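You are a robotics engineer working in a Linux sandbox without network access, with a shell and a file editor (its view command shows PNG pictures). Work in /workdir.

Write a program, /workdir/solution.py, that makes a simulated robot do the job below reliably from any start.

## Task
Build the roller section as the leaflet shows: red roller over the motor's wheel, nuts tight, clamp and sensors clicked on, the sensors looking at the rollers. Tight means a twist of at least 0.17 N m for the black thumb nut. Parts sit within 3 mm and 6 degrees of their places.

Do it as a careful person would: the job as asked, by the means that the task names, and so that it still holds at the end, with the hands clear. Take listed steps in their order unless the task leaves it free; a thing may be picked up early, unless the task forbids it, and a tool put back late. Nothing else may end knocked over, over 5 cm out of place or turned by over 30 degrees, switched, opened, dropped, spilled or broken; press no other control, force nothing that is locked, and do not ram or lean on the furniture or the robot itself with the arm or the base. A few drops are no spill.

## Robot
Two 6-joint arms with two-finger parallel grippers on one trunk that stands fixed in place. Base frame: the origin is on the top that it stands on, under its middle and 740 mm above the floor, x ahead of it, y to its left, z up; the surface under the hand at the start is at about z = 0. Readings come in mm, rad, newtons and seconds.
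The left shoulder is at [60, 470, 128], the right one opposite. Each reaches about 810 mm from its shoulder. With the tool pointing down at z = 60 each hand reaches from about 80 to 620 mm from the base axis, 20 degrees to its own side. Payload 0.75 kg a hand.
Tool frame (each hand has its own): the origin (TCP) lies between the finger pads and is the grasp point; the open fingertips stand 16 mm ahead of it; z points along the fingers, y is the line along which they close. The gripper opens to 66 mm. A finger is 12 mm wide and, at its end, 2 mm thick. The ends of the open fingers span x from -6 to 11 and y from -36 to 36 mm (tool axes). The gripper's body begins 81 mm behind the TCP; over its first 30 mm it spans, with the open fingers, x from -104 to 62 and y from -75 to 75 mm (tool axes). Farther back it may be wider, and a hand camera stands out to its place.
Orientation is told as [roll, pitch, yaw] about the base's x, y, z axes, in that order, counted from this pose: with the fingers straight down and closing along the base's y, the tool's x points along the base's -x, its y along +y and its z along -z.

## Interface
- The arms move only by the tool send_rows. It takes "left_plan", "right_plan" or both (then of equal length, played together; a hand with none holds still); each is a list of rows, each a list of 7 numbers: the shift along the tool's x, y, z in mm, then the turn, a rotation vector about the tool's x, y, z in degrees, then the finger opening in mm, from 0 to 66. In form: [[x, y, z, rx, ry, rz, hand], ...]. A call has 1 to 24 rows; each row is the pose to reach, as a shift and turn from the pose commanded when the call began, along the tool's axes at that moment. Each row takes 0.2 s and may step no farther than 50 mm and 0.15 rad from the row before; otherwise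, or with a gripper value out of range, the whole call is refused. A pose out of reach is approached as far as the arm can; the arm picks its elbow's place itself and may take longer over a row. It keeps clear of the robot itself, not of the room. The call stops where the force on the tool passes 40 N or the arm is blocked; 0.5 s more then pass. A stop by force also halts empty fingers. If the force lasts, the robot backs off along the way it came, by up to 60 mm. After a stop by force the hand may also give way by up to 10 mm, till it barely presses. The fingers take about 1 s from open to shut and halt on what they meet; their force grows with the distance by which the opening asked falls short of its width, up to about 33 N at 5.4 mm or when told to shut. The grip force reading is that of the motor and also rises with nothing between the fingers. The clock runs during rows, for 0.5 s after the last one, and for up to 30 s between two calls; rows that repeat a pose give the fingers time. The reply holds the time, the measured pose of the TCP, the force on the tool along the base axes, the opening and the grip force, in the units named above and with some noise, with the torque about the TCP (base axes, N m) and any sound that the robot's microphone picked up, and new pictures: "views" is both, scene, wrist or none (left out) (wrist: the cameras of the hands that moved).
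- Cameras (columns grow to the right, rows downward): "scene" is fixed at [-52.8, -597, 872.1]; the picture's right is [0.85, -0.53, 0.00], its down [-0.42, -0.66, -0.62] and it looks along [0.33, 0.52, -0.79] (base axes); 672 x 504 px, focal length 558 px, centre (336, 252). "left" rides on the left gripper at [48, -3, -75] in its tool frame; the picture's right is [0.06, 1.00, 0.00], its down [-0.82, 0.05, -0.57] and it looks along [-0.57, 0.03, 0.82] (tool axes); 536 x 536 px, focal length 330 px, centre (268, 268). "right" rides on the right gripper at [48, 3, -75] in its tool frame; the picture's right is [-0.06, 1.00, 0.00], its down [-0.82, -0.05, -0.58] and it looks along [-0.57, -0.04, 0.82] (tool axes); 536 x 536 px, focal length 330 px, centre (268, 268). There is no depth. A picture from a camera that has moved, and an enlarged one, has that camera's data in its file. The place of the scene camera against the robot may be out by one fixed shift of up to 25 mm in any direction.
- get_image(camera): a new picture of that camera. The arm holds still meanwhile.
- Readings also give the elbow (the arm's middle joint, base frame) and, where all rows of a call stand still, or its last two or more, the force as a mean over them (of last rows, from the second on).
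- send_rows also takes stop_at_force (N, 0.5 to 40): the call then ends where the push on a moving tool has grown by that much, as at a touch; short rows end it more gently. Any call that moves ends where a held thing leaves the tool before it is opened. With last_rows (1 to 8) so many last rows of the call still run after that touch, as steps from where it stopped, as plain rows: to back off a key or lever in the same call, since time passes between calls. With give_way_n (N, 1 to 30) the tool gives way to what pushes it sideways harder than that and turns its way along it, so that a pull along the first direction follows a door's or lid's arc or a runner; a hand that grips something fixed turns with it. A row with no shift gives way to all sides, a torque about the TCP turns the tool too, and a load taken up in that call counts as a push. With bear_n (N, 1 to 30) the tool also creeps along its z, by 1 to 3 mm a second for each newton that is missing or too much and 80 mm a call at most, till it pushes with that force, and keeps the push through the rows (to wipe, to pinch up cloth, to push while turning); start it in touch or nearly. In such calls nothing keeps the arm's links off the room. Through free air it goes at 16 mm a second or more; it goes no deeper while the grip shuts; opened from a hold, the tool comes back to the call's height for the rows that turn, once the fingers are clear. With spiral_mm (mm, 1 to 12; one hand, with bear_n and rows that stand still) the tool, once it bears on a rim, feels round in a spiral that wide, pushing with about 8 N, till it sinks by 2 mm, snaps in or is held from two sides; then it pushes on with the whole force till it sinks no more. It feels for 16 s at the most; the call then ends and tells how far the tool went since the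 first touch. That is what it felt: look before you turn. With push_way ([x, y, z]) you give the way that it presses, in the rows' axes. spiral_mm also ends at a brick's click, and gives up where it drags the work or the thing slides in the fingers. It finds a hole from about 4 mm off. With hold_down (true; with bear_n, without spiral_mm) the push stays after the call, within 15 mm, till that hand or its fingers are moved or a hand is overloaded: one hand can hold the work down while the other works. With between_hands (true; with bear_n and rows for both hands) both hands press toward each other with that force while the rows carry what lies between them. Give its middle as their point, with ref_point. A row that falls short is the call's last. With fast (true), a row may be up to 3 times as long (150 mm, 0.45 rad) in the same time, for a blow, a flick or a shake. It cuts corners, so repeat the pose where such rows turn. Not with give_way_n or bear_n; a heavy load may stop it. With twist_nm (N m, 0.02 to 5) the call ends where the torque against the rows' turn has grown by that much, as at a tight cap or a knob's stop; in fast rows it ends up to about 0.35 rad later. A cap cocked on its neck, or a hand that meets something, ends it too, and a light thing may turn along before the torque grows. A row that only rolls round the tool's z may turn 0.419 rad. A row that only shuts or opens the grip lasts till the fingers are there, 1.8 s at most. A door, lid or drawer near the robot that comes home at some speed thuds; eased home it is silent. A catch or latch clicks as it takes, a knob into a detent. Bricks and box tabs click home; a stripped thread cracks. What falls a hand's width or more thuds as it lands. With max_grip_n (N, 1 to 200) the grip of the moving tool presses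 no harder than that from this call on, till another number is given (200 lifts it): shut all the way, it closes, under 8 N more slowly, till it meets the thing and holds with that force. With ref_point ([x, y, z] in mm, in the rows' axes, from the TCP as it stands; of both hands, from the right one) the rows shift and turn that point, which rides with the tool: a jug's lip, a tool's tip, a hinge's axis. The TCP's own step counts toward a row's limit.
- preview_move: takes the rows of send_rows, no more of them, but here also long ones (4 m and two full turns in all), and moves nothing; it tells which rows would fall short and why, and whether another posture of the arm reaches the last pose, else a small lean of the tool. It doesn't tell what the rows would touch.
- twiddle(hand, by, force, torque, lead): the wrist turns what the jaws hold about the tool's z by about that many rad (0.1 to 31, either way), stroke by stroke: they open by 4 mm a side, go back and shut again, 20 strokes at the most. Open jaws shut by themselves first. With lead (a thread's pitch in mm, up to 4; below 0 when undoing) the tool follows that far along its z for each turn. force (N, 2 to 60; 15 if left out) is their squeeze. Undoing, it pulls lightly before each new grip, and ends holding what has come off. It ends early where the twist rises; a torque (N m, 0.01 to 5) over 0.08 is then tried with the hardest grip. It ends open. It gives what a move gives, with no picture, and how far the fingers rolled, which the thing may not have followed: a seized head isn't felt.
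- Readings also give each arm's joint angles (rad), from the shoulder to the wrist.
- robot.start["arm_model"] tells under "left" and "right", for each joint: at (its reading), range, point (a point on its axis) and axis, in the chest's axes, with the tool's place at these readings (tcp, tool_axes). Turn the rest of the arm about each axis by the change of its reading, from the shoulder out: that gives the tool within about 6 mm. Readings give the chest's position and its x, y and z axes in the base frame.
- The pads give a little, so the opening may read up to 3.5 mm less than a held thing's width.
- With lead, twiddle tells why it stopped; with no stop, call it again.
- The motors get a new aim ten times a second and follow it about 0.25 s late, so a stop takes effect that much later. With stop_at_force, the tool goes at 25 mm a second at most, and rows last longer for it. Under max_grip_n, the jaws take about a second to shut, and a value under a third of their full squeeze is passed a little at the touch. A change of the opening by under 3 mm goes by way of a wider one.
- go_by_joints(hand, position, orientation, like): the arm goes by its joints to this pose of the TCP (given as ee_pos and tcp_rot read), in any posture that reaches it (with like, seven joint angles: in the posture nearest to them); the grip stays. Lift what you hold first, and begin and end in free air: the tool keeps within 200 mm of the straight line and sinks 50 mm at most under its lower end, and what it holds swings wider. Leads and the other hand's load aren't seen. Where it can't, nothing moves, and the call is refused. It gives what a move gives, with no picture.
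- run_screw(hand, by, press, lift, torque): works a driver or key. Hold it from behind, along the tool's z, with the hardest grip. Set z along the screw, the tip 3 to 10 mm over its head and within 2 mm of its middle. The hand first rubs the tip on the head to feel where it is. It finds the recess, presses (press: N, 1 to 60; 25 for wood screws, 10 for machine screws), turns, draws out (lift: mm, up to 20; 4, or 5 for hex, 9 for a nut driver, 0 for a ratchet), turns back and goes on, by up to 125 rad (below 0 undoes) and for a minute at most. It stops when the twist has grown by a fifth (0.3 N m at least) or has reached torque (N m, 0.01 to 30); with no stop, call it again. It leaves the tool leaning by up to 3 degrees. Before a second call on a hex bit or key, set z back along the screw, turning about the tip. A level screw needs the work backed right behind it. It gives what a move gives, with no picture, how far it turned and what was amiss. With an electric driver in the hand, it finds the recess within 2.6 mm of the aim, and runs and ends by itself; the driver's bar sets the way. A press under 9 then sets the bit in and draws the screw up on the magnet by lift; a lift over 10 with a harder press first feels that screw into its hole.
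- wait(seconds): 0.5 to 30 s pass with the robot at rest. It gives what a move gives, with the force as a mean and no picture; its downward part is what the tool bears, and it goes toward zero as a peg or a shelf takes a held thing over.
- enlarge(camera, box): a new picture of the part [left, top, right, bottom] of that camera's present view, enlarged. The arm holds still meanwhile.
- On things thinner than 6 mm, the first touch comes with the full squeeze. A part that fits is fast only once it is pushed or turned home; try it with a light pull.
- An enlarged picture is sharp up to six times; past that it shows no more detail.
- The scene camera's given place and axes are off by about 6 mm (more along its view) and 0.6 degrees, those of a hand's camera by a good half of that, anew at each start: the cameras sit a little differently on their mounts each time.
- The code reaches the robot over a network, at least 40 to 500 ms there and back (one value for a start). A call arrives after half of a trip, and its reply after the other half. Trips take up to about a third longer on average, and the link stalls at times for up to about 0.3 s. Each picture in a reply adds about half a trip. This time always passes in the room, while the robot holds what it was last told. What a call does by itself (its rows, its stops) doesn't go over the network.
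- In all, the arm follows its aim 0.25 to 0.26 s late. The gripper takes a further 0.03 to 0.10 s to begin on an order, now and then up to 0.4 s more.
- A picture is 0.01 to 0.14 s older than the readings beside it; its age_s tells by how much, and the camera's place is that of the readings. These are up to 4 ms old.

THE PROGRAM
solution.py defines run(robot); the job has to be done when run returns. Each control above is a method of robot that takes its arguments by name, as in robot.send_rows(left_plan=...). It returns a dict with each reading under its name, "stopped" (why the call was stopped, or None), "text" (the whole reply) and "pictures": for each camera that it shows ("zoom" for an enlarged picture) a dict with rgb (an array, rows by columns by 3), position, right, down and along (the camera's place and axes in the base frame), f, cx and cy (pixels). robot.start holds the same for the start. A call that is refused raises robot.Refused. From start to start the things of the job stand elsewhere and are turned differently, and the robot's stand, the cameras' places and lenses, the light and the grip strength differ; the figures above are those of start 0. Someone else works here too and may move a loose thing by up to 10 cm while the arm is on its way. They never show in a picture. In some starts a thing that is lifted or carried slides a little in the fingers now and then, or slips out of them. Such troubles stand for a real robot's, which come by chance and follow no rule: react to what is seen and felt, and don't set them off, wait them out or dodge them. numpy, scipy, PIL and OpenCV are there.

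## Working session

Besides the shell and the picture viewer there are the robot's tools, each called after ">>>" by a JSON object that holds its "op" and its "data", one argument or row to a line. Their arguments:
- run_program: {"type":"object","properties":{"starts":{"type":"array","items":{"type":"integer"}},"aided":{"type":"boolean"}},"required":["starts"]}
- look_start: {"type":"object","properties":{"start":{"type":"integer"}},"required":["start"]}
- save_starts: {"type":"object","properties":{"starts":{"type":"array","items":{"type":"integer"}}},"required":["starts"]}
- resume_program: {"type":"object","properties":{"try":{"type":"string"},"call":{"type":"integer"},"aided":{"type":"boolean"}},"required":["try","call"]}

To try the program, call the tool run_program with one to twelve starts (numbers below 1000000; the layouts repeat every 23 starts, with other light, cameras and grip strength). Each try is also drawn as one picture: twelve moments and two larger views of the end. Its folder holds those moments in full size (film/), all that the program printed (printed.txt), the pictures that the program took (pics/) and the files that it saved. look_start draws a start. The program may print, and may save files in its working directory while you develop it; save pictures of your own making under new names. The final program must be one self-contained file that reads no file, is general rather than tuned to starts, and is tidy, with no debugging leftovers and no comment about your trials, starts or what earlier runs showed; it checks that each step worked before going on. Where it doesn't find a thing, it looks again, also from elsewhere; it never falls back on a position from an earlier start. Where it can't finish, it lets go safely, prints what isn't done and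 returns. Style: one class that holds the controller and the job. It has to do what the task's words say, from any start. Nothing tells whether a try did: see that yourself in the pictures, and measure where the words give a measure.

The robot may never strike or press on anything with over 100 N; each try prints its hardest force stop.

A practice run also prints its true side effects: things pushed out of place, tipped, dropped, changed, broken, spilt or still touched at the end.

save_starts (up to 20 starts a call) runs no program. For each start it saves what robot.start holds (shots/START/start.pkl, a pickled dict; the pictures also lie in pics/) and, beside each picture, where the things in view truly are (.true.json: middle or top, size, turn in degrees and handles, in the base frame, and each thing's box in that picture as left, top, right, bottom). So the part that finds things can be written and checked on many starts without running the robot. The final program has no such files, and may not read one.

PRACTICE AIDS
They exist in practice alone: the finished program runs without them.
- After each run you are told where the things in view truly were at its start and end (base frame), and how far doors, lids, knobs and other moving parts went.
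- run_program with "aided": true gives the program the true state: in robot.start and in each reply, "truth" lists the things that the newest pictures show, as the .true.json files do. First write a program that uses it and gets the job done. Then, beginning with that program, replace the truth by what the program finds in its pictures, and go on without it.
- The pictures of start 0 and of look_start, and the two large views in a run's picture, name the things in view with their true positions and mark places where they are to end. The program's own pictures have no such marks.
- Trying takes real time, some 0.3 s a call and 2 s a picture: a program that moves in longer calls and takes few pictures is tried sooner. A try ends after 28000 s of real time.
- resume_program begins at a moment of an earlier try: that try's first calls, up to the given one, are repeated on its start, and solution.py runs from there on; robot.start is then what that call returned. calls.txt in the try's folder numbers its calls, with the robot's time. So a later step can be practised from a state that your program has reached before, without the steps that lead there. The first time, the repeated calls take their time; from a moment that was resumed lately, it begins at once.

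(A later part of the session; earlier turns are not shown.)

```bash
cd /workdir/src; cat c4_job.py
```

```text
    # ------------------------------------------------------------ choosing a way
    def obstacles(self, near, but, radius=160):
        """The solids that a hand at this point has to keep off."""
        placed = [(node.kind.model, self.where(node)) for node in self.things() if node is not but]
        placed = [(model, T) for model, T in placed if length(T[:2, 3] - near[:2]) < radius + 200]
        solids = [moved(s, T) for model, T in placed for s in model.solids] + self.keep_off()
        return [s for s in solids if length(np.clip(near, s.corners.min(0), s.corners.max(0))[:2] - near[:2]) < radius]

    def strain(self, arm, T, kind):
        """How awkward it is for an arm to have the tool at this pose and above it, and its joint readings there."""
        tilt = np.degrees(np.arccos(np.clip(-T[2, 2], -1, 1)))
        high = raised(T, max(45, 75 + np.ptp(kind.model.corners[:, 2]) - T[2, 3]))
        if tilt > 37 or length(put(high, (0, 0, -200)) - arm.chain.point[SHOULDER]) > 640:
            return np.inf, None
        q = self.reaches(arm, T)
        above = None if q is None else self.reaches(arm, high, 0.4)
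        if above is None or kind is KINDS["nut"] and abs(q[ROLL]) > arm.chain.limits[ROLL, 1] - 0.6 * STROKE:
            return np.inf, None
        gaps = self.wall_gap(arm, 0.6 * q + 0.4 * above), clearance(self.keep_off(), put(high, hand_points(WIDE))).min()
        failed = [between(T, F) for side, F in self.mishaps if side == arm.side]
        failed = sum(4 * np.exp(-(length(off[3:]) / 0.3) ** 2) for off in failed if length(off[:2]) < 45)
        return tilt / 20 + 0.2 * q[ROLL] ** 2 + 8 * max(0, 1.25 - q[ELBOW]) ** 2 + sum(map(cramp, gaps)) + failed, q

    def effort(self, arm, T, kind, width, obstacles, asides=(0,)):
        """The strain of a pose together with its lack of room, for the best of these shifts of the open fingers."""
        (strain, q), options = self.strain(arm, T, kind), [(np.inf, 0)]
        for aside in asides if strain < np.inf else ():
            room = clearance(obstacles, put(T, hand_points(width + PLAY) + (0, aside, 0))).min()
            foot = self.foot_gap(arm, q, width + PLAY, aside)
            options.append((strain + cramp(1.6 * room) + cramp(foot) + abs(aside) / 3, aside))
            if min(room, foot) > 3:
                break
        return min(options)

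    def takes(self, parts, which="grasps"):
        """The ways to get at these loose parts: by their grasps, their spares or their touches."""
        found = []
        for part in parts:
            kind, obstacles, efforts = part.kind, self.obstacles(part.T[:3, 3], part), {}
            for arm, grasp, turn in itertools.product(self.arms, getattr(kind, which), kind.turns):
                T = part.T @ turn @ grasp.T
                if which != "touches" and abs((turn @ grasp.T)[2, 1]) > 0.01:
                    continue
                key = (arm.side, grasp.width, *T.round(2).ravel())
                if key not in efforts:
                    efforts[key] = self.effort(arm, T, kind, grasp.width, obstacles, kind.asides if grasp.width > 0 else (0,))
                cost, aside = efforts[key]
                if cost < np.inf:
                    found.append(Bag(cost=cost + (which == "spares"), which=which, arm=arm, part=part, turn=turn,
                                     grasp=grasp, aside=aside, spot=None))
        return found

    def best_way(self, takes, seat):
        """Of these ways to grip, the best one for taking the part on to a seat, or None."""
        efforts, best = {}, None
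        obstacles = takes and self.obstacles(seat[:3, 3], takes[0].part)
        for take in sorted(takes, key=lambda take: take.cost):
            if best and take.cost > best.cost:
                break
            key, grasp = (take.arm.side, id(take.grasp)), take.grasp
            if key not in efforts:
                efforts[key] = self.effort(take.arm, seat @ grasp.T, take.part.kind, grasp.width, obstacles)[0]
            if take.cost + efforts[key] < (best.cost if best else np.inf):
                best = Bag(**vars(take) | dict(cost=take.cost + efforts[key]))
        return best

    def free_spots(self, part):
        """For each place in front of the plate, the roomiest first: the poses in which a part can lie there."""
        kind, size = part.kind, length(part.kind.model.corners[:, :2]).max()
        obstacles = self.obstacles(np.array([165.0, 0, 0]), part, 300)
        places = np.array([(x, y, 8.0) for y in (0, 30, -30, 60, -60) for x in (165, 135, 195)])
        for x, y, _ in places[np.argsort(-np.minimum(35, clearance(obstacles, places) - size), kind="stable")]:
            spots = [flat(x, y, kind.rests[-1], yaw) for yaw in range(-90, -90 + kind.period, 30)]
            yield [T for T in spots if clearance(obstacles, put(T, kind.model.rows[::10, :3])).min() > 10]

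    def relays(self, takes, seat):
        """Ways to put a part down in front of the plate, where a hand can take it on to its seat."""
        found = []
        for spots in self.free_spots(takes[0].part):
            for spot in spots:
                way = self.best_way(takes, spot)
                onward = way and self.best_way(self.takes([Bag(kind=way.part.kind, T=spot)]), seat)
                if onward:
                    way.cost, way.spot = way.cost + onward.cost + 4, spot
                    found.append(way)
            if found:
                break
        return found

    def choose(self, parts, seat):
        takes = self.takes(parts)
        if all(take.cost > 3.5 for take in takes):
            takes += self.takes(parts, "spares")
        upright = [take for take in takes if take.which == "grasps" or take.part.name != "nut"]
        ways = [way for way in [self.best_way(upright, seat)] if way]
        if takes and (not ways or ways[0].cost > 8):
            ways += self.relays(takes, seat)
        ways = ways or self.takes(parts, "touches")
        if not ways:
            for part in parts:
                part.known = False
            raise RuntimeError(f"the {parts[0].name} is out of reach")
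        return min(ways, key=lambda way: way.cost)

    # ------------------------------------------------------------ handling parts
    def approach(self, way):
        """Brings the fingers to a loose part. False if it no longer lies where it was seen."""
        arm, part, grasp = way.arm, way.part, way.grasp
        kind, seen = part.kind, part.T @ way.turn
        self.lay(part, seen)
        goal = lambda height: raised(self.where(part) @ grasp.T @ pose((0, way.aside, 0)), height)
        top = put(seen, kind.model.corners)[:, 2].max() - put(goal(0), FINGERTIP)[2]
        narrow = min(WIDE, grasp.width + PLAY)
        arm.opening = WIDE if self.foot_gap(arm, self.joints_for(arm, goal(0)), WIDE) > 10 else narrow
        self.travel(arm, goal(top + 35))
        picture = self.look(arm)
        if kind.period == 360:
            self.face(arm, picture, part)
        self.review(arm, picture)
        part.known = part.known and self.observe(arm, picture, part, 0.44)
        if not part.known or (np.abs(between(seen, part.T)) > (20, 20, 20, 0.3, 0.3, 0.3)).any():
            return False
        arm.opening = narrow
        for height in (top + 5, 0):
            self.move(arm, goal(height), pace=15)
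            if not self.observe(arm, self.look(arm), part, 0.35):
                self.move(arm, goal(top + 35), pace=15)
                return False
        self.servo(arm, goal(0), tolerance=0.7)
        return True

    def tip_back(self, way):
        """Rolls a fallen part over its lower edge with the shut fingertips, a quarter turn nearer to standing."""
        arm, part, lie = way.arm, way.part, way.grasp.lie
        corners = put(lie, part.kind.model.corners)
        edge = self.where(part) @ inv(lie) @ pose((0, corners[corners[:, 2] < 1.5, 1].max(), 0))
        tool = self.where(part) @ way.grasp.T
        tip = put(tool, FINGERTIP)
        rolled = lambda angle: edge @ turned(x=-angle) @ inv(edge)
        arc = [pose(put(rolled(angle), tip) - tip - UP * (CLEAR + BITE)) @ tool for angle in np.linspace(0, 78, 7)]
        self.move(arm, *arc, pose(12 * edge[:3, 1] + 8 * UP) @ arc[-1], pace=3, free=False)
        part.T, part.known = rolled(90) @ part.T, False
        self.move(arm, raised(self.where(arm.tool), 40), pace=10)

    def pick(self, way):
        """Grips the part between the fingers and lifts it a little."""
        arm, part = way.arm, way.part
        arm.held, arm.grasp = part, way.grasp
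        if not (part.astray or self.over_plate(part.T)):
            part.homes.append(part.T)
        self.set_fingers(arm, 0)
        if not self.grips(arm):
            raise RuntimeError(f"the {part.name} isn't gripped as it should be")
        tool = self.where(arm.tool)
        part.T = pose(tool[:3, 1] * (tool[:3, 1] @ (tool - part.T)[:3, 3])) @ part.T
        self.loosen(part, level_spread(part.T, (1.2, 1.2, 0.1), (0.3, 0.3, 2)))
        self.observe(arm, self.look(arm), part, 0.4)
        self.attach(part, arm.tool)
        part.astray = False
        self.loosen(part, self.in_fingers(part, GRIP))
        for T in self.way_out(arm, self.where(part)):
            self.move(arm, T, pace=10)

    def way_out(self, arm, T):
        """Tool poses that draw the held part, lying at T, out from under the edge of the arm's foot."""
        tool = T @ inv(arm.held.T)
        near = length(put(T, arm.held.kind.model.corners)[:, :2] - arm.foot[:2]).min()
        along = unit(tool[:3, 0] * (1, 1, 0))
        out = along * np.sign(along @ (tool[:3, 3] - arm.foot)) * min(30, 145 - near)
        return [raised(tool, 8), pose(out) @ raised(tool, 9)] if near < 140 else []

    def grips(self, arm):
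        return arm.opening == 0 and -4.5 < arm.width - arm.grasp.width < 2.5

    @staticmethod
    def in_fingers(part, cov):
        """A covariance that is told in the tool's axes, in those of the held part."""
        carry = adjoint(inv(part.T))
        return carry @ cov @ carry.T

    def track(self, arm, picture):
        """Measures how the held part sits in the fingers; a long slide takes more than one round."""
        slip = self.in_fingers(arm.held, SLIP)
        return any(self.follow(arm, picture, arm.held, slip) > least for least in (0.6, 0.5, 0.38))

    def see_plate(self, arm, picture, guides=()):
        if not any([self.observe(arm, picture, node) for node in (self.plate, *guides)]):
            self.plate.astray = True
            raise RuntimeError("the plate can't be made out")

    def sight(self, arm, guides):
        """Looks at the held part and at what it goes onto."""
        picture = self.look(arm)
        self.see_plate(arm, picture, guides)
        if not self.track(arm, picture):
            raise RuntimeError(f"the {arm.held.name} can't be made out in the fingers")

    def seat_pose(self, kind, seat, guides):
        """Where a seat is in the base frame, given how the frames that carry it have come to sit."""
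        pegs = put(seat, kind.pegs)
        if guides:
            nearest = [min(guides, key=lambda frame: abs(frame.seat[1, 3] - peg[1])) for peg in pegs]
            shifts = np.array([put(frame.T @ inv(frame.seat), peg) - peg for frame, peg in zip(nearest, pegs)])
            span = pegs[1] - pegs[0]
            yaw = np.degrees(np.cross(span, shifts[1] - shifts[0])[2] / (span @ span))
            seat = seat @ flat(*shifts.mean(0)[:2], 0, yaw)
        return self.where(self.plate) @ seat

    def insert(self, arm, seat, guides):
        """Lines the held part up over its seat and dips it, here and there if need be, till it goes in."""
        part, kind = arm.held, arm.held.kind
        aside = 4 * np.sign(seat[1, 3]) * ("frame" in part.name)
        goal = lambda height, y=0.0: self.seat_pose(kind, seat, guides) @ pose((0, y, height)) @ inv(part.T)
        heights = lambda: put(inv(self.seat_pose(kind, seat, guides)) @ self.where(part), kind.pegs)[:, 2]
        self.travel(arm, goal(kind.rim + 26, aside))
        self.sight(arm, guides)
        if self.has_slid(arm):
            raise RuntimeError(f"the {part.name} has slid too far in the fingers")
        self.move(arm, goal(kind.rim + GAP + 2, aside), pace=12)
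        for nudge in NUDGES:
            for _ in range(2):
                for _ in range(4):
                    if heights().min() < kind.rim + 1.5:
                        self.dip(arm, heights().min() - kind.rim - GAP - 0.5)
                self.sight(arm, guides)
                target = flat(*goal(0)[:2, :2] @ nudge) @ goal(kind.rim)
                far = length(between(self.where(arm.tool), target)[:2]) > 2
                self.servo(arm, target, put(part.T, kind.pegs), 0.35, GAP)
                if not far:
                    break
            for _ in range(2):
                if heights().mean() > kind.rim - 3:
                    self.dip(arm, heights().mean() - kind.rim + 4.5)
            self.touched(arm)
            self.sight(arm, guides)
            if heights().max() < kind.rim - 1.7:
                if part.name == "nut" or self.push_home(arm, goal(0), guides, heights):
                    return
                self.move(arm, goal(kind.rim + GAP + 1), pace=5, free=False)
            self.touched(arm)
        raise RuntimeError(f"the {part.name} doesn't go onto its seat")

    def has_slid(self, arm):
        """Whether the held part sits so far off its grasp that it had better be gripped anew."""
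        off = six(inv(arm.held.T @ arm.grasp.T))
        return length(off[:3]) > 6 or length(off[3:]) > np.radians(5 if arm.held.name == "nut" else 12)

    def touched(self, arm):
        """A touch may have bent the arm and shifted the held part a little."""
        self.loosen(arm.tool, SLACK / 4)
        self.loosen(arm.held, self.in_fingers(arm.held, SLIP / 400))

    def push_home(self, arm, goal, guides, heights):
        """Lowers a part that has entered its seat and presses it. True if it is down, or has clicked if it can."""
        self.clicked = False
        self.move(arm, goal, pace=5, free=False)
        for force in (18, 28) if arm.held.kind.click else (6,):
            self.press(arm, force)
            if self.clicked:
                break
        self.touched(arm)
        self.sight(arm, guides)
        return self.clicked if arm.held.kind.click else heights().max() < min(2.2, 0.3 * arm.held.kind.rim)

    def stroke(self, arm, steps):
        """Turns the gripped nut on, but stops after the step in which it resists. Returns the twist that it took.

        Fingers that slip far round a tight nut would walk off it and drag the plate along.
        """
        for angle in np.diff(np.r_[0, np.linspace(0.23, STROKE, steps)]):
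            twist = self.roll(arm, angle, 2)
            if twist > TIGHT:
                self.roll(arm, 0)
                break
        return twist

    def tighten(self, arm, nut):
        """Runs a nut down its stud, stroke by stroke as the frame leaves room, till it keeps taking the twist.

        Friction can feel like tightness, so an early resistance has to last longer.
        """
        hold = nut.seat @ flat(0, 0, 0.5, np.degrees(STROKE / 2)) @ arm.grasp.T
        arm.opening, twists = arm.grasp.width + 8, []
        self.travel(arm, raised(self.where(self.plate) @ hold, 30))
        self.see_plate(arm, self.look(arm))
        start = self.where(self.plate) @ hold
        while len(twists) < 45:
            for _ in range(2):
                if length(between(start, self.where(arm.tool))[:3] * (1, 1, 0.7)) > 1.3:
                    self.move(arm, start, pace=15)
            self.set_fingers(arm, 0)
            if not self.grips(arm):
                if not twists:
                    self.lose(nut)
                raise RuntimeError("the fingers don't get hold of the nut")
            late = nut.strokes > 19
            twists.append(self.stroke(arm, 7 if late or twists and twists[-1] > TIGHT else 2))
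            nut.strokes += 1
            if min(([0] + twists)[-3 if late else -6:]) > TIGHT:
                return self.release(arm)
            self.set_fingers(arm, arm.grasp.width + 8)
            self.roll(arm, between(start, self.where(arm.tool))[5])
        raise RuntimeError("the nut doesn't get tight")

    def release(self, arm):
        """Opens the fingers and lifts them clear of the part."""
        arm.held = None
        self.set_fingers(arm, min(WIDE, arm.grasp.width + PLAY - 2))
        self.move(arm, raised(self.where(arm.tool), 30), pace=10)

    def set_down(self, arm, spot):
        """Puts the held part on the table."""
        part = arm.held
        goal = lambda height: raised(spot, height) @ inv(part.T)
        self.travel(arm, raised((self.way_out(arm, spot) or [goal(9)])[-1], 16))
        self.track(arm, self.look(arm))
        self.move(arm, *self.way_out(arm, spot)[::-1], goal(-1), pace=5, free=False)
        self.lay(part, flat(*self.where(part)[:2, 3], spot[2, 3], yaw_of(self.where(part))))
        self.release(arm)

    def lose(self, part, seen=False):
        """A part isn't where it should be; if it wasn't seen either, it has to be looked for."""
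        self.attach(part, None)
        part.seat, part.astray, part.known = None, True, seen

    def inspect(self, arm, part):
        """Checks that a part sits in its place, if in doubt from more sides."""
        corners = part.kind.model.corners * ((0, 0, 1) if part.name == "nut" else 1)
        levers = length(np.cross(part.kind.model.corners[:, None], np.eye(3))).max(0)
        play = spread(0.6, np.degrees(0.5 / levers) + (0, 0, 10 * (part.name == "nut")))
        at, yaw = put(self.plate.T, part.seat[:3, 3]), yaw_of(self.where(arm.tool) @ pose(turn=TOOL_DOWN))
        arm.opening = WIDE
        self.move(arm, raised(self.where(arm.tool), 25))
        for swing in (90, 60, 120) if part.name == "motor" else (None, 45, -45):
            if swing is None or self.view(arm, at, 190, wrap(yaw + swing, 180)):
                picture = self.look(arm)
                self.observe(arm, picture, self.plate)
                self.restart(part, self.plate, part.seat, play)
                seen = self.follow(arm, picture, part, 25 * play) > 0.5
                if seen and np.abs(put(part.T, corners) - put(part.seat, corners)).max() < 2.2:
                    return
        if part.name != "nut" or not seen:
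            self.lose(part, seen)
        raise RuntimeError(f"the {part.name} doesn't sit right")

    def fetch(self, name, seat):
        """Gets a part of this kind into a hand that can take it to the seat, if need be by way of the table."""
        for _ in range(10):
            self.seek(name)
            way = self.choose([part for part in self.loose(name) if self.over_plate(part.T)] or self.loose(name), seat)
            if not self.approach(way):
                continue
            if way.which == "touches":
                self.tip_back(way)
                continue
            self.pick(way)
            if way.spot is None:
                return way.arm
            self.set_down(way.arm, way.spot)
        raise RuntimeError(f"the {name} can't be picked up")

    def place(self, name, seat, guides):
        """Puts a part of this kind on its seat and lets go of it."""
        arm = self.fetch(name, self.seat_pose(KINDS[name], seat, guides))
        part = arm.held
        self.insert(arm, seat, guides)
        self.attach(part, self.plate)
        part.seat, part.arm, part.strokes, arm.held = seat, arm, 0, None
        if name == "nut":
            self.press(arm, 4)
            self.roll(arm, STROKE / 2, 2)
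        self.release(arm)
        if part.kind.click and not self.clicked:
            self.lose(part, True)
            raise RuntimeError(f"the {name} has come loose")
        return part

    def mount(self, name, seat, carriers):
        """One step of the leaflet, or what is left of it after a failure."""
        if self.plate.astray:
            self.find_plate()
        part = next((part for part in self.parts if part.seat is seat), None)
        part = part or self.place(name, seat, [part for part in self.parts if part.name in carriers])
        if name == "nut":
            self.tighten(part.arm, part)
        self.inspect(part.arm, part)
        self.mishaps = []

    def recover(self):
        """After a failure: notes the pose, and puts down what a hand still holds or notes where it has lost it."""
        self.loosen(self.plate, spread((3, 3, 0), (0, 0, 0.7)))
        for arm in self.arms:
            part = arm.held
            slipped = part and part.parent is arm.tool and (not self.grips(arm) or self.has_slid(arm))
            if part and not (self.grips(arm) and part.parent is arm.tool):
                self.lose(part)
                arm.held = None
            if arm.opening == 0 and not arm.held:
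                self.release(arm)
            if not arm.parked:
                self.mishaps += [] if slipped else [(arm.side, self.where(arm.tool))]
                self.start_afresh(arm, 25)
            if arm.held:
                spots = [T for spots in itertools.islice(self.free_spots(part), 4) for T in spots] + part.homes
                self.set_down(arm, min(spots, key=lambda T: self.effort(
                    arm, T @ inv(part.T), part.kind, arm.grasp.width, self.obstacles(T[:3, 3], part))))

    def attempt(self, action, *arguments):
        """Tries something until it works, tidying up after each failure."""
        for count in range(TRIES):
            try:
                if count:
                    self.recover()
                return action(*arguments)
            except (RuntimeError, np.linalg.LinAlgError, self.robot.Refused) as trouble:
                if count == TRIES - 1:
                    raise RuntimeError(trouble) from None

    def prepare(self):
        for arm in self.arms:
            self.see_fingers(arm, as_picture(self.robot.start["pictures"][arm.side]))
            self.jump(arm, self.joints_for(arm, raised(self.where(arm.tool), 5)))

    def withdraw(self):
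        for arm in self.arms:
            self.park(arm)

    def build(self):
        try:
            self.prepare()
            self.attempt(self.find_plate)
            for arm in self.arms:
                self.attempt(self.calibrate, arm)
            self.attempt(self.survey)
            for name, seat, carriers in STEPS:
                self.attempt(self.mount, name, seat, carriers)
                self.done += 1
            print("The roller section is built.")
        except RuntimeError as trouble:
            print(f"Stopped, as {trouble}. Not mounted:", ", ".join(name for name, _, _ in STEPS[self.done:]))
            with contextlib.suppress(RuntimeError):
                self.attempt(self.recover)
        with contextlib.suppress(RuntimeError):
            self.attempt(self.withdraw)


def run(robot):
    RollerSection(robot).build()
```

```bash
cd /workdir/src; cat c3_find.py; cat bb_spot.py
```

```text
    # ------------------------------------------------------------ finding things
    def see_fingers(self, arm, picture):
        """The fingers' edges tell where the camera sits on the hand."""
        return self.observe(arm, picture, arm.tool, 0.65)

    def find_plate(self):
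        """Finds the plate, at first or after it has been lost from sight."""
        arm, plate, last = self.arms[0], self.plate, self.plate.T
        near = [flat(x, y) @ last for x, y in ((0, 0), (20, 0), (-20, 0), (0, 20), (0, -20)) if plate.known]
        for at in ((300, 30, 0), (300, 130, 0), (300, -40, 0), (200, 30, 0), (400, 100, 0)):
            if not self.view(arm, np.array(at, float), 330, -10):
                continue
            picture = self.look(arm)
            for T in near + spot(picture, self.where(arm.camera), likeness(picture), self.scene(arm)[:1], PLATE)[:3]:
                self.restart(plate, None, T, spread((60, 60, 0.1), (0.02, 0.02, 10)))
                if self.observe(arm, picture, plate, 0.75, spread(8, 3)):
                    self.middle = self.middle if plate.known else plate.T[1, 3]
                    plate.known, plate.astray = True, False
                    return
            plate.T = last
        raise RuntimeError("the plate wasn't found")

    def calibrate(self, arm):
        """Looks at the plate from several sides, which shows the arm's errors."""
        good = 0
        for along, distance, yaw, pitch, lean in ((40, 300, 10, 0, 0), (90, 210, 25, -5, -15), (110, 190, 0, 15, 10),
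                                                  (60, 200, 90, 0, 0), (80, 230, 120, -20, 0), (90, 190, -60, 0, 0),
                                                  (130, 170, -90, 0, 15), (20, 170, 10, 0, -15)):
            at = put(self.where(self.plate), (-arm.sign * along, 0, 0))
            if self.view(arm, at, distance, -arm.sign * yaw, (pitch, pitch - 10, pitch + 10), arm.sign * lean):
                picture = self.look(arm)
                if good in (0, 4):
                    self.see_fingers(arm, picture)
                good += self.observe(arm, picture, self.plate, 0.7)
        if good < 4:
            raise RuntimeError(f"the {arm.side} camera doesn't make out the plate")

    def lay(self, part, T):
        """Takes a part to lie loose at about this pose. One that has gone astray may lie on something, and askew."""
        doubt = ((10, 10, 4), (5, 5, 12)) if part.astray else ((4, 4, 0.3 + np.ptp(part.kind.rests) / 3), (0.2, 0.2, 5))
        along = np.ptp(part.kind.model.corners, axis=0) * (0.05, 0.05, 0)
        self.restart(part, None, T, level_spread(T, *doubt) + spread(along, 0))
        part.known = True

    def in_sight(self, arm, picture, part):
        T = self.relative(part, arm.camera)[0]
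        return in_sight(picture, part.kind.model, T, self.scene(arm, part))

    def taken(self, kind, T):
        """Whether a part of this kind at this pose would be where a known one is."""
        points = put(T, kind.model.rows[::10, :3])
        return any((clearance(part.kind.model.solids, put(inv(self.where(part)), points)) < 3).mean() > 0.25
                   for part in self.parts if part.known)

    def over_plate(self, T):
        x, y, z = put(inv(self.plate.T), T[:3, 3])
        return abs(x) < 185 and -60 < y < 80 and z > -5

    def cradles(self, name):
        """The places in the tray where a steel roller may lie, going by the red one."""
        reds = self.loose("red roller") if name == "steel roller" else []
        return [flat(*red.T[:2, 3], ON_TRAY, yaw_of(red.T)) @ T for red in reds for T in CRADLES]

    def hunches(self, part):
        """Where a part may lie that its colour doesn't give away: on the tray, or on the plate where it was lost."""
        below = flat(*part.T[:2, 3], PLATE_TOP + part.kind.rests[-1], yaw_of(part.T))
        around = [flat(x, y) @ below for x in range(-40, 41, 20) for y in range(-40, 41, 20)]
        return self.cradles(part.name) + [T for T in [part.T] + around if part.astray and self.over_plate(T)]

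    def try_out(self, arm, picture, part, T):
        """By how much a picture bears out that a part lies at about this pose, and the pose that fits best."""
        trial = Bag(**vars(part))
        self.lay(trial, T)
        barred = self.taken(part.kind, T) or clearance(self.keep_off(), T[None, :3, 3])[0] < 0
        if barred or self.in_sight(arm, picture, trial) < 0.75:
            return 0.0, T
        found = self.measure(arm, picture, trial)
        seen = self.where(arm.camera) @ found.T
        margin = found.support * (found.count > 8) - (0.52 if found.count > 50 and found.T[2, 3] < NEAR else 0.62)
        if part.astray:
            return margin * np.exp(-abs(seen[2, 3] - T[2, 3]) / 6), seen
        return margin, flat(*seen[:2, 3], T[2, 3], yaw_of(seen))

    def notice(self, arm, picture, names):
        """Adds the missing parts of these kinds that a picture shows; for a single kind it looks harder."""
        alike = functools.cache(lambda sense: sense(picture))
        for name, sense in itertools.product(names, (likeness, oddness) if len(names) == 1 else (likeness,)):
            missing = sorted(self.missing([name]), key=lambda part: part.astray)
            if missing:
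                guesses = spot(picture, self.where(arm.camera), alike(sense), self.scene(arm), KINDS[name],
                               missing[-1].astray)
                guesses += self.hunches(missing[-1]) if sense is likeness else []
                fits = [self.try_out(arm, picture, missing[-1], T) for T in guesses]
                for margin, T in sorted(fits, key=lambda found: -found[0]):
                    if missing and margin > 0 and not self.taken(KINDS[name], T):
                        self.lay(missing.pop(), T)

    def review(self, arm, picture):
        """Forgets the loose parts that a picture should show from near by but doesn't, and looks for them."""
        for part in self.loose():
            if self.relative(part, arm.camera)[0][2, 3] < NEAR and self.in_sight(arm, picture, part) > 0.75:
                self.lay(part, part.T)
                part.known = self.observe(arm, picture, part, 0.44)
        self.notice(arm, picture, KINDS)

    def face(self, arm, picture, part):
        """Of the two ways round that a part may lie, takes the one that the picture bears out better."""
        lies, supports = [part.T, part.T @ turned(z=180)], []
        for T in lies:
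            self.lay(part, T)
            supports.append(self.measure(arm, picture, part).support)
        self.lay(part, lies[np.argmax(supports)])

    def search(self, names, places, distance=320):
        """Looks at one place after the other, until all parts of these kinds are known."""
        for x, y, yaw in places:
            if not self.missing(names):
                break
            arm = self.arms[int(y < 0)]
            if self.view(arm, np.array([x, y, 0.0]), distance, -arm.sign * yaw):
                picture = self.look(arm)
                self.observe(arm, picture, self.plate, 0.75)
                self.notice(arm, picture, names)

    def seek(self, name):
        """Looks for the missing parts of a kind where they were last; if none is at hand, wherever they may be."""
        for part in self.missing([name]):
            for yaw, distance in ((0, 320), (60, 210)) if part.T[0, 3] else ():
                self.search([name], [(*part.T[:2, 3], yaw)], distance)
        likely = [((*T[:2, 3], 30), 210) for T in self.cradles(name)]
        for place, distance in likely + [((x, sign * y, yaw), 320) for sign in (-1, 1) for x, y, yaw in PLACES]:
            if not self.loose(name):
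                self.search([name], [place], distance)
        if not self.loose(name):
            for part in self.missing([name]):
                part.astray = True
            raise RuntimeError(f"no {name} is found")
        for part in self.loose(name):
            if part.astray and part.kind.lies:  # a close look tells on which side it lies
                part.known = False
                self.search([name], [(*part.T[:2, 3], yaw) for yaw in (0, 60)], 170)
                part.known = True

    def survey(self):
        for sign in (-1, 1):
            self.search(KINDS, [(x, sign * y, yaw) for x, y, yaw in PLACES[:4]])
        self.search(KINDS, [(x, sign * y, yaw) for sign in (1, -1) for x, y, yaw in PLACES[4:]])

def likeness(picture):
    """For each paint, how well each pixel of the halved picture matches it (0 to 1). The mat is the reference."""
    tint = np.log(cv2.resize(picture.soft, None, fx=0.5, fy=0.5, interpolation=cv2.INTER_AREA) + 12) @ OPPONENT.T
    teal = length((tint - TINT[PAINT["mat"]])[..., 1:]) < 0.25
    if teal.mean() > 0.02:
        tint -= (np.median(tint[teal], 0) - TINT[PAINT["mat"]]) * (0.6, 0.2, 0.8)
    tint, cost = tint.astype(np.float32), []
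    for bright, *colour in TINT:
        depth, hue = np.hypot(*colour), np.arctan2(colour[1], colour[0])
        lighter = tint[..., 0] - bright
        deeper = tint[..., 1] * np.cos(hue) + tint[..., 2] * np.sin(hue) - depth * (1 + 0.4 * np.minimum(lighter, 0.3))
        aside = tint[..., 2] * np.cos(hue) - tint[..., 1] * np.sin(hue)
        cost.append((lighter / 0.38) ** 2 + (deeper / (0.05 + 0.2 * depth)) ** 2 + (aside / (0.05 + 0.04 * depth)) ** 2)
    cost = np.array(cost, np.float32)
    return np.exp(-(cost - np.minimum(cost.min(0), 9)) / 4)


def oddness(picture):
    """In place of the likeness, for parts whose colour is washed out: how much each pixel stands out from the mat."""
    half = cv2.resize(picture.soft, None, fx=0.5, fy=0.5, interpolation=cv2.INTER_AREA)
    off = np.log((half + 12) / (cv2.medianBlur(half.astype(np.uint8), 61) + 12.0)) @ OPPONENT.T
    return [1 - np.exp(-length(off / (0.35, 0.18, 0.18)) ** 2).astype(np.float32)] * len(PAINT)


def draw(canvas, outlines, values):
    for uv, value in zip(outlines, values):
        corners = np.round(16 * np.clip(uv - 0.5, -4e3, 4e3)).astype(np.int32)
        cv2.fillConvexPoly(canvas, cv2.convexHull(corners), value, shift=4)
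    return canvas


def on_level(picture, camera, pixel, height):
    """The point at this height that a pixel shows."""
    ray = camera[:3, :3] @ rays(picture, pixel)
    return camera[:3, 3] + ray * (height - camera[2, 3]) / min(ray[2], -1e-3)


def uncovered(picture, scene):
    """The pixels of the halved picture that none of these things cover."""
    seen = [put(T, s.corners) for model, T in scene for s in model.solids if s.paint != PAINT["tray"]]
    outlines = [project(picture, np.c_[c[:, :2], np.maximum(c[:, 2], 4)]) / 2 for c in seen if c[:, 2].max() > 4]
    return cv2.erode(draw(np.ones(picture.size[::-1] // 2, np.uint8), outlines, itertools.repeat(0)), np.ones((3, 3)))


def in_sight(picture, model, T, others):
    """The share of a model that the picture shows, with these other things about."""
    seen = put(T, model.rows[::max(1, len(model.rows) // 150), :3])
    uv = project(picture, seen)
    inside = (seen[:, 2] > 15) & (uv > 0).all(1) & (uv < picture.size).all(1)
    return (trace(others, picture, uv[inside])[0] > seen[inside, 2] - 6).sum() / len(seen)


def match_outline(picture, camera, alike, free, kind, pixel, lies):
    """Of these ways to lie near a pixel, the one whose coloured outline matches best: its score, pose and pixel."""
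    model, view = kind.model, inv(camera)
    middle = (model.corners.min(0) + model.corners.max(0)) / 2
    size = length(np.ptp(model.corners, axis=0)) * picture.f
    size /= put(view, on_level(picture, camera, pixel, put(lies[0], middle)[2]))[2]
    scale = min(1.0, 56 / size)
    half = int(0.6 * size * scale) + 4
    room = half + int(0.35 * size * scale) + 2
    crop = np.array([[2 * scale, 0, 0], [0, 2 * scale, 0]]) + np.outer(room - 0.5 - (pixel - 1) * scale, (0, 0, 1))
    cut = lambda image: cv2.warpAffine(cv2.blur(image, (max(1, round(0.5 / scale)),) * 2), crop, (2 * room, 2 * room))
    maps = {p: cut((2 * alike[p] - 1) * free) for p in {s.paint for s in model.solids}}
    around = cut(alike[kind.paint] * free)
    best = -np.inf, None, None
    for lie in lies:
        centre = put(lie, middle)
        T = pose(on_level(picture, camera, pixel, centre[2]) - centre) @ lie
        solids = sorted(model.solids, key=lambda s: put(T, s.corners)[:, 2].max())
        outlines = [(project(picture, put(view @ T, s.corners)) - pixel) * scale + half for s in solids]
        drawn = draw(np.zeros((2 * half, 2 * half), np.uint8), outlines, [s.paint for s in solids])
        inside = (drawn > 0).astype(np.float32)
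        ring = cv2.dilate(inside, np.ones((7, 7))) - cv2.dilate(inside, np.ones((3, 3)))
        score = sum(cv2.matchTemplate(maps[p], (drawn == p).astype(np.float32), cv2.TM_CCORR) for p in maps)
        score = score / (inside.sum() + 1) - cv2.matchTemplate(around, ring, cv2.TM_CCORR) / (ring.sum() + 1)
        _, top, _, at = cv2.minMaxLoc(score)
        if top > best[0]:
            found = pixel + (np.array(at) - (room - half)) / scale
            best = top, pose(on_level(picture, camera, found, centre[2]) - centre) @ lie, found
    return best


def spot(picture, camera, alike, scene, kind, fallen=False):
    """Rough poses of the things of this kind in a picture, the likeliest first; scene is what is known already."""
    free = uncovered(picture, scene)
    patch = np.sort(np.ptp(np.vstack([s.corners for s in kind.model.solids if s.paint == kind.paint]), axis=0))
    extent = np.sort(np.ptp(kind.model.corners, axis=0))
    blobs = ((alike[kind.paint] * free) > 0.55).astype(np.uint8)
    _, _, stats, centres = cv2.connectedComponentsWithStats(cv2.morphologyEx(blobs, cv2.MORPH_CLOSE, np.ones((3, 3))))
    yaw_step = min(15.0, 60 * extent[0] / extent[2] + 1)
    rests = [(flat(0, 0, rest), kind.period) for rest in kind.rests]
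    rests += [(turned(z=yaw) @ lie, 180) for lie in kind.lies if fallen for yaw in (0, 180)]
    found = []
    for area, pixel in zip(stats[1:, 4], 2 * centres[1:] + 1):
        at = on_level(picture, camera, pixel, kind.rests[0] + 10)
        area *= (2 * put(inv(camera), at)[2] / picture.f) ** 2
        if not (on_table(at) and 0.08 * patch[1] * patch[2] < area < 3 * extent[1] * extent[2]):
            continue
        for rest, period in rests:
            lies = [turned(z=yaw) @ rest for yaw in np.arange(0, period, yaw_step)]
            score, T, near = match_outline(picture, camera, alike, free, kind, pixel, lies)
            if score > -0.1:
                lies = [turned(z=k * yaw_step / 2) @ T for k in (-2, -1, 0, 1, 2)]
                found.append(match_outline(picture, camera, alike, free, kind, near, lies)[:2])
    return [T for score, T in sorted(found, key=lambda hit: -hit[0]) if score > 0]


def on_table(at):
    return -20 < at[0] < 720 and abs(at[1]) < 640
```

```bash
cd /workdir/src; cat ab_models.py; cat experiments.py; cat build.py
```

```text
# ---------------------------------------------------------------------------------------- parts
# The plate's x runs along the roller section, its y points to the sensor posts and its top is at z = 0.
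# A part's axes are those of the plate when it sits in its place.
PLATE_TOP = 16.0
WALL_TOP = 60.3
SLOTS = [38.0 * k - 95.0 for k in range(6)]


def hole(x, y, z, radius, paint="hole"):
    return rod(paint, (x, y, z - 0.1), (x, y, z + 0.02), radius)


def plate_solids():
    solids = [box("plate", -185, 185, -60, 80, -13, 0, 0.8)]
    for s, paint, edge in ((-1, "pink", -60), (1, "green", 80)):
        solids += [box(paint, -148, 148, 35 * s - 4, 35 * s + 4, -0.5, 0.03),
                   box("grey", 76 * s - 7, 76 * s + 7, 57, 71, 0, 58, 0.8),
                   box("grey", 76 * s - 4, 76 * s + 4, 60, 68, 58, 68, 0.8),
                   box("grey", 44.2 * s - 77.5, 44.2 * s - 74.5, -12, 12, 0, 5, 0.5),
                   box("grey", -77, -57, 15.2 * s - 1.5, 15.2 * s + 1.5, 0, 5, 0.5),
                   rod("steel", (-44.2, 18.1 * s, 0), (-44.2, 18.1 * s, 7.5), 1.9)]
        for e in (-1, 1):
            solids += [rod("steel", (160 * e, 35 * s, 0), (160 * e, 35 * s, 17), 2.8),
                       box("navy", 170.6 * e, 185.9 * e, edge - 8 * s, edge + 0.9 * s, -13, 0.6, 0.8)]
    return solids


def motor_solids():
    return [box("green", -42, 42, -13, 13, 0, 5, 0.7), box("gear", -40.2, 4, -11.9, 11.9, 5, 33, 1.5),
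            rod("steel", (4, 0, 17.7), (35.8, 0, 17.7), 12), rod("cap", (35.8, 0, 17.7), (41, 0, 17.7), 11.9, 1.0),
            rod("black", (-19, 14.6, 23.8), (-19, 21.5, 23.8), 16.7, 0.7),
            rod("pink", (-19, 21.4, 23.8), (-19, 21.6, 23.8), 9)]


def clamp_solids():
    legs = [box("pink", -8, 8, 14 * s, 22 * s, 0, 31, 0.7) for s in (-1, 1)]
    return [box("pink", -8, 8, -22, 22, 31, 35.5, 0.7)] + legs


def frame_solids(paint):
    floor = 49.3
    solids = [box(paint, -174, 174, -12, 12, 0, 5.5, 0.7), box(paint, -126, 126, -4, 4, 5.5, floor, 0.7)]
    for a, b in zip([-126] + [x + 3.5 for x in SLOTS], [x - 3.5 for x in SLOTS] + [126]):
        outline = [(a, floor), (b, floor), (b, WALL_TOP - 2), (b - 2, WALL_TOP), (a + 2, WALL_TOP), (a, WALL_TOP - 2)]
        solids.append(prism(paint, outline, -4, 4, 1, 0.7))
    solids += [rod("steel", (x, 0, WALL_TOP), (x, 0, 69), 2.5, 1.0) for x in (-116, -76, 76, 116)]
    return solids + [hole(x, 0, 5.5, 3.6) for x in (-160, 160)]


def nut_solids():
    angles = np.radians(np.arange(12) * 30 + 15)
    return [prism("black", 12.35 * np.c_[np.cos(angles), np.sin(angles)], 4, 15, 2, 0.7),
            rod("black", (0, 0, 0), (0, 0, 4), 7), hole(0, 0, 15, 3.35, "bore")]


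def roller_solids(paint):
    return [rod(paint, (0, -27, 0), (0, 27, 0), 11, 1.0), rod("black", (0, -30, 0), (0, 30, 0), 5),
            rod("steel", (0, -40, 0), (0, 40, 0), 3)]


def rail_solids():
    return [box("purple", -105, 105, -6, 6, 0, 12, 0.7)] + [hole(x, 0, 12, 3) for x in (-76, 76)]


def stop_solids():
    return [box("yellow", -7, 7, -43, 43, 0, 18, 0.7)] + [hole(0, y, 18, 3.2, "olive") for y in (-35, 35)]


def sensor_solids():
    return [box("blue", -13, 13, -9, 9, 0, 28, 0.8), prism("white", [(-8, 6), (0, -6), (8, 6)], 27.9, 28.03),
            rod("black", (-4, -9, 22), (-4, -15, 22), 2.5, 1.5), rod("steel", (4, -9, 22), (4, -15, 22), 2.5, 1.5)]


def fingers(opening, paint="hidden"):
    """Both fingers in the tool's axes."""
    solids = []
    for s in (-1, 1):
        corners = np.array([(7.8, 0.1, 16), (-2.1, 0.1, 16), (7.8, 2, 16), (-2.1, 2, 16),
                            (22.8, 25.8, -50), (-23.7, 5.6, -50), (21.7, 5.6, -50), (-23.7, 25.8, -50)])
        root = [(-24, -49), (19, -41), (26.5, -46), (29, -53), (23, -85), (-35, -85)]
        solids += [hull(paint, (corners + (0, opening / 2, 0)) * (1, s, 1), [(0, 1), (2, 4), (1, 5)]),
                   hull("hidden", [(x, s * (opening / 2 + y), z) for x, z in root for y in (5.5, 32)])]
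    return shape(solids)


def grasps(tip, across, width, leans=(0,), spins=(0,), pad=3.0):
    """Poses of the tool on a part: the fingertips go to tip and close along the axis across, on this width.

    The hand may lean about the closing line, and spin about the y of a round part.
    """
    return [Bag(width=width, T=turned(y=spin) @ pose(tip + UP * 5 * abs(np.sin(np.radians(lean))))
                @ turned(y=lean, z=flip + 90 * (across == "x")) @ pose(turn=TOOL_DOWN) @ pose((-pad, 0, -FINGERTIP[2])))
            for flip in (0, 180) for lean in leans for spin in spins]


def touches(lie, points):
    """Poses of the shut hand on a fallen part, with the back edge of the fingertips on one of these points."""
    return [Bag(width=-PLAY, lie=lie, T=inv(lie) @ pose(put(lie, point) + (0, half, CLEAR)) @ turned(z=yaw)
                @ pose(turn=TOOL_DOWN) @ pose(-FINGERTIP))
            for point in points for yaw, half in ((0, 2), (90, 5), (180, 2), (270, 5))]


def kind(solids, paint, count, period, holds, rim, pegs=(0, 0), spins=(0,), rests=(0.0,), spares=(), click=False,
         falls=()):
    """What the job needs to know about one kind of part.

    paint: the colour to look for; period: the turn after which it looks the same; spins: the same about its y;
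    rim: its height over its seat when it first touches; pegs: this point and its opposite must be in line then;
    rests: the heights at which it may lie; spares: grasps for when the usual holds are awkward.
    falls: how it may lie after a fall, turned about z and then tipped about x, and the points by which a fingertip
    that draws along y tips it back. The open fingers may come down off centre by one of the asides.
    """
    model, turns = shape(solids), [turned(y=spin, z=yaw) for yaw in range(0, 360, period) for spin in spins]
    lies = [turned(x=tip) @ turned(z=yaw) for yaw, tip, *_ in falls]
    lies = [raised(T, -put(T, model.corners)[:, 2].min()) for T in lies]
    return Bag(model=model, paint=PAINT[paint], count=count, period=period, grasps=holds, turns=turns, rim=rim,
               pegs=np.outer((-1, 1), np.r_[pegs, 0.0]), rests=rests, spares=spares, click=click, lies=lies,
               touches=[touch for lie, fall in zip(lies, falls) for touch in touches(lie, fall[2:])],
               asides=(0, 4.5, -4.5) + (9.5, -9.5) * (len(spins) > 1))


def frame_kind(paint):
    return kind(frame_solids(paint), paint, 1, 180, grasps((0, 0, 40), "y", 8, TILTS), 17, (160, 0),
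                falls=[(0, 98.3, (160, 12, 5), (-160, 12, 5))])


def roller_kind(paint, count):
    holds = [grasps((0, y, -6), "x", 22, (0, -14, 14, -28, 28), TILTS[:7]) for y in (0, 16)]
    return kind(roller_solids(paint), paint, count, 180, holds[0], 13, (0, 35), TILTS[:7], (ON_TRAY, 11.0), holds[1])


FINGERTIP = np.array([3.0, 0.0, 16.0])
WIDE, PLAY = 66.0, 12.0  # the widest opening of the fingers, and that to spare around a part
CLEAR, BITE = 3.0, 2.5  # how far a fingertip waits above a fallen part, and how far it then leans into it
TILTS = (0, -8, 8, -16, 16, -24, 24, -32, 32)
PLATE = kind(plate_solids(), "plate", 1, 360, [], 0, rests=(PLATE_TOP,))
TRAY = shape([box("tray", -25, 25, -42, 42, 0, 3.9)])
ON_TRAY = 15.0
CRADLES = [pose((x, y, 0)) for x in (-50, 0, 50) for y in (-100, 0, 100) if x or y]  # a roller's neighbours in the tray
KINDS = {
    "pink frame": frame_kind("pink"),
    "green frame": frame_kind("green"),
    "rail": kind(rail_solids(), "purple", 2, 180, grasps((0, 0, 3), "y", 12, TILTS), 8.7, (76, 0),
                 falls=[(0, 90, (0, 6, 4.5))]),
    "stop": kind(stop_solids(), "yellow", 2, 180, grasps((0, 0, 5), "x", 14, TILTS), 8.7, (0, 35),
                 falls=[(90, 90, (7, 0, 6))]),
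    "red roller": roller_kind("red", 1),
    "clamp": kind(clamp_solids(), "pink", 1, 180,
                  grasps((0, 0, 18), "y", 44, TILTS) + grasps((0, 0, 20), "x", 16, TILTS), 7.5, (0, 18),
                  spares=grasps((0, 16, 18), "x", 16, TILTS), click=True,
                  falls=[(0, 90, (0, 22, 14)), (90, 90, (8, 18, 9), (8, -18, 9)), (90, 180, (-2, 18, 0), (-2, -18, 0))]),
    "sensor": kind(sensor_solids(), "white", 2, 360, grasps((0, 0, 10), "x", 26, TILTS[:5]), 10, (8, 0), click=True,
                   falls=[(0, 75, (0, 9, 8)), (90, 90, (13, 2, 8)), (180, 90, (0, -9, 8)), (270, 90, (-13, 2, 8)),
                          (180, 180, (0, 3, 0))]),
    "motor": kind(motor_solids(), "gear", 1, 360, grasps((11, 0, 9), "y", 24), 5, (40, 0),
                  spares=[grasp for grasp in grasps((13, 0, 9), "y", 24, TILTS) if grasp.T[0, 2] < -0.1],
                  falls=[(0, 92, (-15, 21.5, 13)), (180, 70, (-10, -11.9, 10))]),
    "steel roller": roller_kind("steel", 5),
    "nut": kind(nut_solids(), "black", 4, 30, grasps((0, 0, 8), "y", 24, pad=0.5), 11.5,
                spares=grasps((0, 0, 7), "y", 24, TILTS[3:7]), falls=[(0, 90, (0, 12, 9)), (0, 180, (0, -7.5, 4))]),
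}

# The leaflet's steps: the part, its seat on the plate, and the frames that carry it.
BOTH = ("pink frame", "green frame")
STEPS = ([("motor", flat(-76, 0), ()), ("clamp", flat(-44.2, 0), ()),
          ("green frame", flat(0, 35), ()), ("pink frame", flat(0, -35), ())]
         + [("nut", flat(x, y, 5.5), ()) for x in (160, -160) for y in (35, -35)]
         + [("red roller" if x == SLOTS[0] else "steel roller", flat(x, 0, 52.3), BOTH) for x in SLOTS[::-1]]
         + [("rail", flat(0, 35, WALL_TOP), BOTH[1:]), ("rail", flat(0, -35, WALL_TOP), BOTH[:1])]
         + [("stop", flat(x, 0, WALL_TOP), BOTH) for x in (116, -116)]
         + [("sensor", flat(x, 64, 58), ()) for x in (76, -76)])

# The hands keep off the back wall, its window sill, the side wall and the leaflet's stand, whose y counts from the
# plate's, and off the camera mast and the arms' feet.
SIDE_WALL = 585.0
ROOM = [box("mat", 733, 900, -900, 900, 0, 900), box("mat", 673, 900, -900, 160, 135, 900),
        box("mat", -200, 900, SIDE_WALL, 900, 0, 900), prism("mat", [(505, 0), (645, 270), (700, 0)], -215, 215, 1)]
STANDS = [rod("mat", (0, 0, 0), (0, 0, top), radius) for top, radius in ((45, 48), (900, 30))]
STANDS += [rod("mat", (60, y, 0), (60, y, top), radius) for y in (-470, 470) for top, radius in ((50, 105), (150, 65))]
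# The left foot's zone: its radius at each bearing, and its height.
FOOT, FOOT_TOP = {-110: 124, -90: 118, -75: 109, -55: 120, -35: 126, -15: 121, 0: 113, 15: 123, 45: 130}, 91


def cramp(gap):
    """What it costs to come this near to something."""
    return 4 * np.exp(-gap / 8) if gap > -3 else np.inf


@functools.cache
def hand_points(opening):
    """Points on the outside of the gripper, in the tool's axes."""
    finger = [(x, s * (opening / 2 + y), z) for s in (-1, 1) for z in np.linspace(16, -50, 9)
              for x in (7.8 + 0.23 * (16 - z), 3, -2.1 - 0.33 * (16 - z)) for y in (0.5, 2 + 0.36 * (16 - z))]
    body = [(x, y, z) for x in (-104, -78, -52, -25, 25, 62) for y in range(-75, 76, 25) for z in (-78, -115, -150)
            if min(abs(x), abs(y)) < 30]
    return np.array(finger + body)


def steps(job, *which):
    if not job.plate.known:
        job.prepare(); job.attempt(job.find_plate)
        for arm in job.arms: job.attempt(job.calibrate, arm)
        job.attempt(job.survey)
    for k in [k for w in which for k in range(int(w.split('-')[0]), int(w.split('-')[-1]) + 1)]:
        job.done = k
        name, seat, carriers = STEPS[k]
        if any(p.seat is None for p in job.parts if p.name in carriers): continue
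        try: job.attempt(job.mount, *STEPS[k]); print(k, end=' ')
        except RuntimeError as e:
            say('FAILED', k, e); print('[%d FAILED]' % k, end=' '); job.attempt(job.recover)
    job.attempt(job.withdraw)
    job.done += 1
    pickle.dump({a: b for a, b in vars(job).items() if a not in ('robot', 'reply')}, open('state_%d.pkl' % job.done, 'wb'))


def after_drop(job, name, side, *which):
    job.read(job.robot.start)
    for arm in job.arms: arm.aim = job.tool_reading(job.reply, arm.side); arm.parked = False; arm.opening = 40
    arm = job.arms[side == 'right']
    part = min(job.loose(name.replace('_', ' ')), key=lambda p: length(p.T[:2, 3] - job.where(arm.tool)[:2, 3]))
    part.T = pose(job.where(arm.tool)[:3, 3], part.T[:3, :3]); job.lose(part)
    for arm in job.arms: job.start_afresh(arm, 10)
    steps(job, *which)


def falls(job, *trials):
    job.prepare(); job.attempt(job.find_plate)
    for arm in job.arms: job.attempt(job.calibrate, arm)
    job.attempt(job.survey)
    pickle.dump({a: b for a, b in vars(job).items() if a not in ('robot', 'reply')}, open('state_0.pkl', 'wb'))
    say('==== surveyed', job.robot.n)
    trials = [t for t in ' '.join(trials).split('/')]
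    trials = trials[int(os.getcwd().split('start')[-1]) % len(trials)].split()
    for trial in trials:
        name, rx, ry = trial.split(':'); name = name.replace('_', ' ')
        say('==== trial', trial, job.robot.n)
        try:
            spot = flat(165, 0, 0, -90 if name != 'stop' else 0)
            arm = job.attempt(job.fetch, name, spot); part = arm.held
            T = raised(spot, 70) @ inv(part.T)
            job.travel(arm, T)
            for sign in (1, -1):
                U = pose(T[:3, 3]) @ turned(sign * float(rx), sign * float(ry)) @ pose(turn=T[:3, :3])
                if job.reaches(arm, U) is not None: break
            job.move(arm, U)
            job.lose(part); arm.held = None
            job.set_fingers(arm, 66); job.move(arm, raised(T, 30))
            others = [p for p in job.loose(name)]
            for p in others: p.parent = job.plate; p.T = inv(job.plate.T) @ p.T
            job.attempt(job.fetch, name, spot)
            arm = next(a for a in job.arms if a.held)
            for p in others: job.attach(p, None)
            home = min(part.homes[:1] + [spot], key=lambda T: job.effort(arm, T @ inv(part.T), part.kind, arm.grasp.width, job.obstacles(T[:3, 3], part))[0] + 30 * (T is spot))
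            job.set_down(arm, home); print(trial, 'ok', end='; ')
        except RuntimeError as e:
            say('FAILED', trial, e); print(trial, 'FAILED', e, end='; '); job.attempt(job.recover)
    job.attempt(job.withdraw)
import sys
parts=['a_geometry.py','ab_models.py','b_vision.py','bb_spot.py','c1_belief.py','c2_move.py','c3_find.py','c4_job.py']
import os
src=''.join(open('/workdir/src/'+p).read() for p in parts if os.path.exists('/workdir/src/'+p))
open('/workdir/dev/sol.py','w').write(src)
if len(sys.argv)>1:
    mode=sys.argv[1]
    if mode=='final': open('/workdir/solution.py','w').write(src)
    else: open('/workdir/solution.py','w').write("import os\nos.environ['OMP_NUM_THREADS']='1';os.environ['OPENBLAS_NUM_THREADS']='1'\n"+src+'\n\nDEV='+repr(sys.argv[2:])+'\n'+open('/workdir/src/hook.py').read().replace("exec(open('/workdir/src/experiments.py').read())",open('/workdir/src/experiments.py').read()))
```

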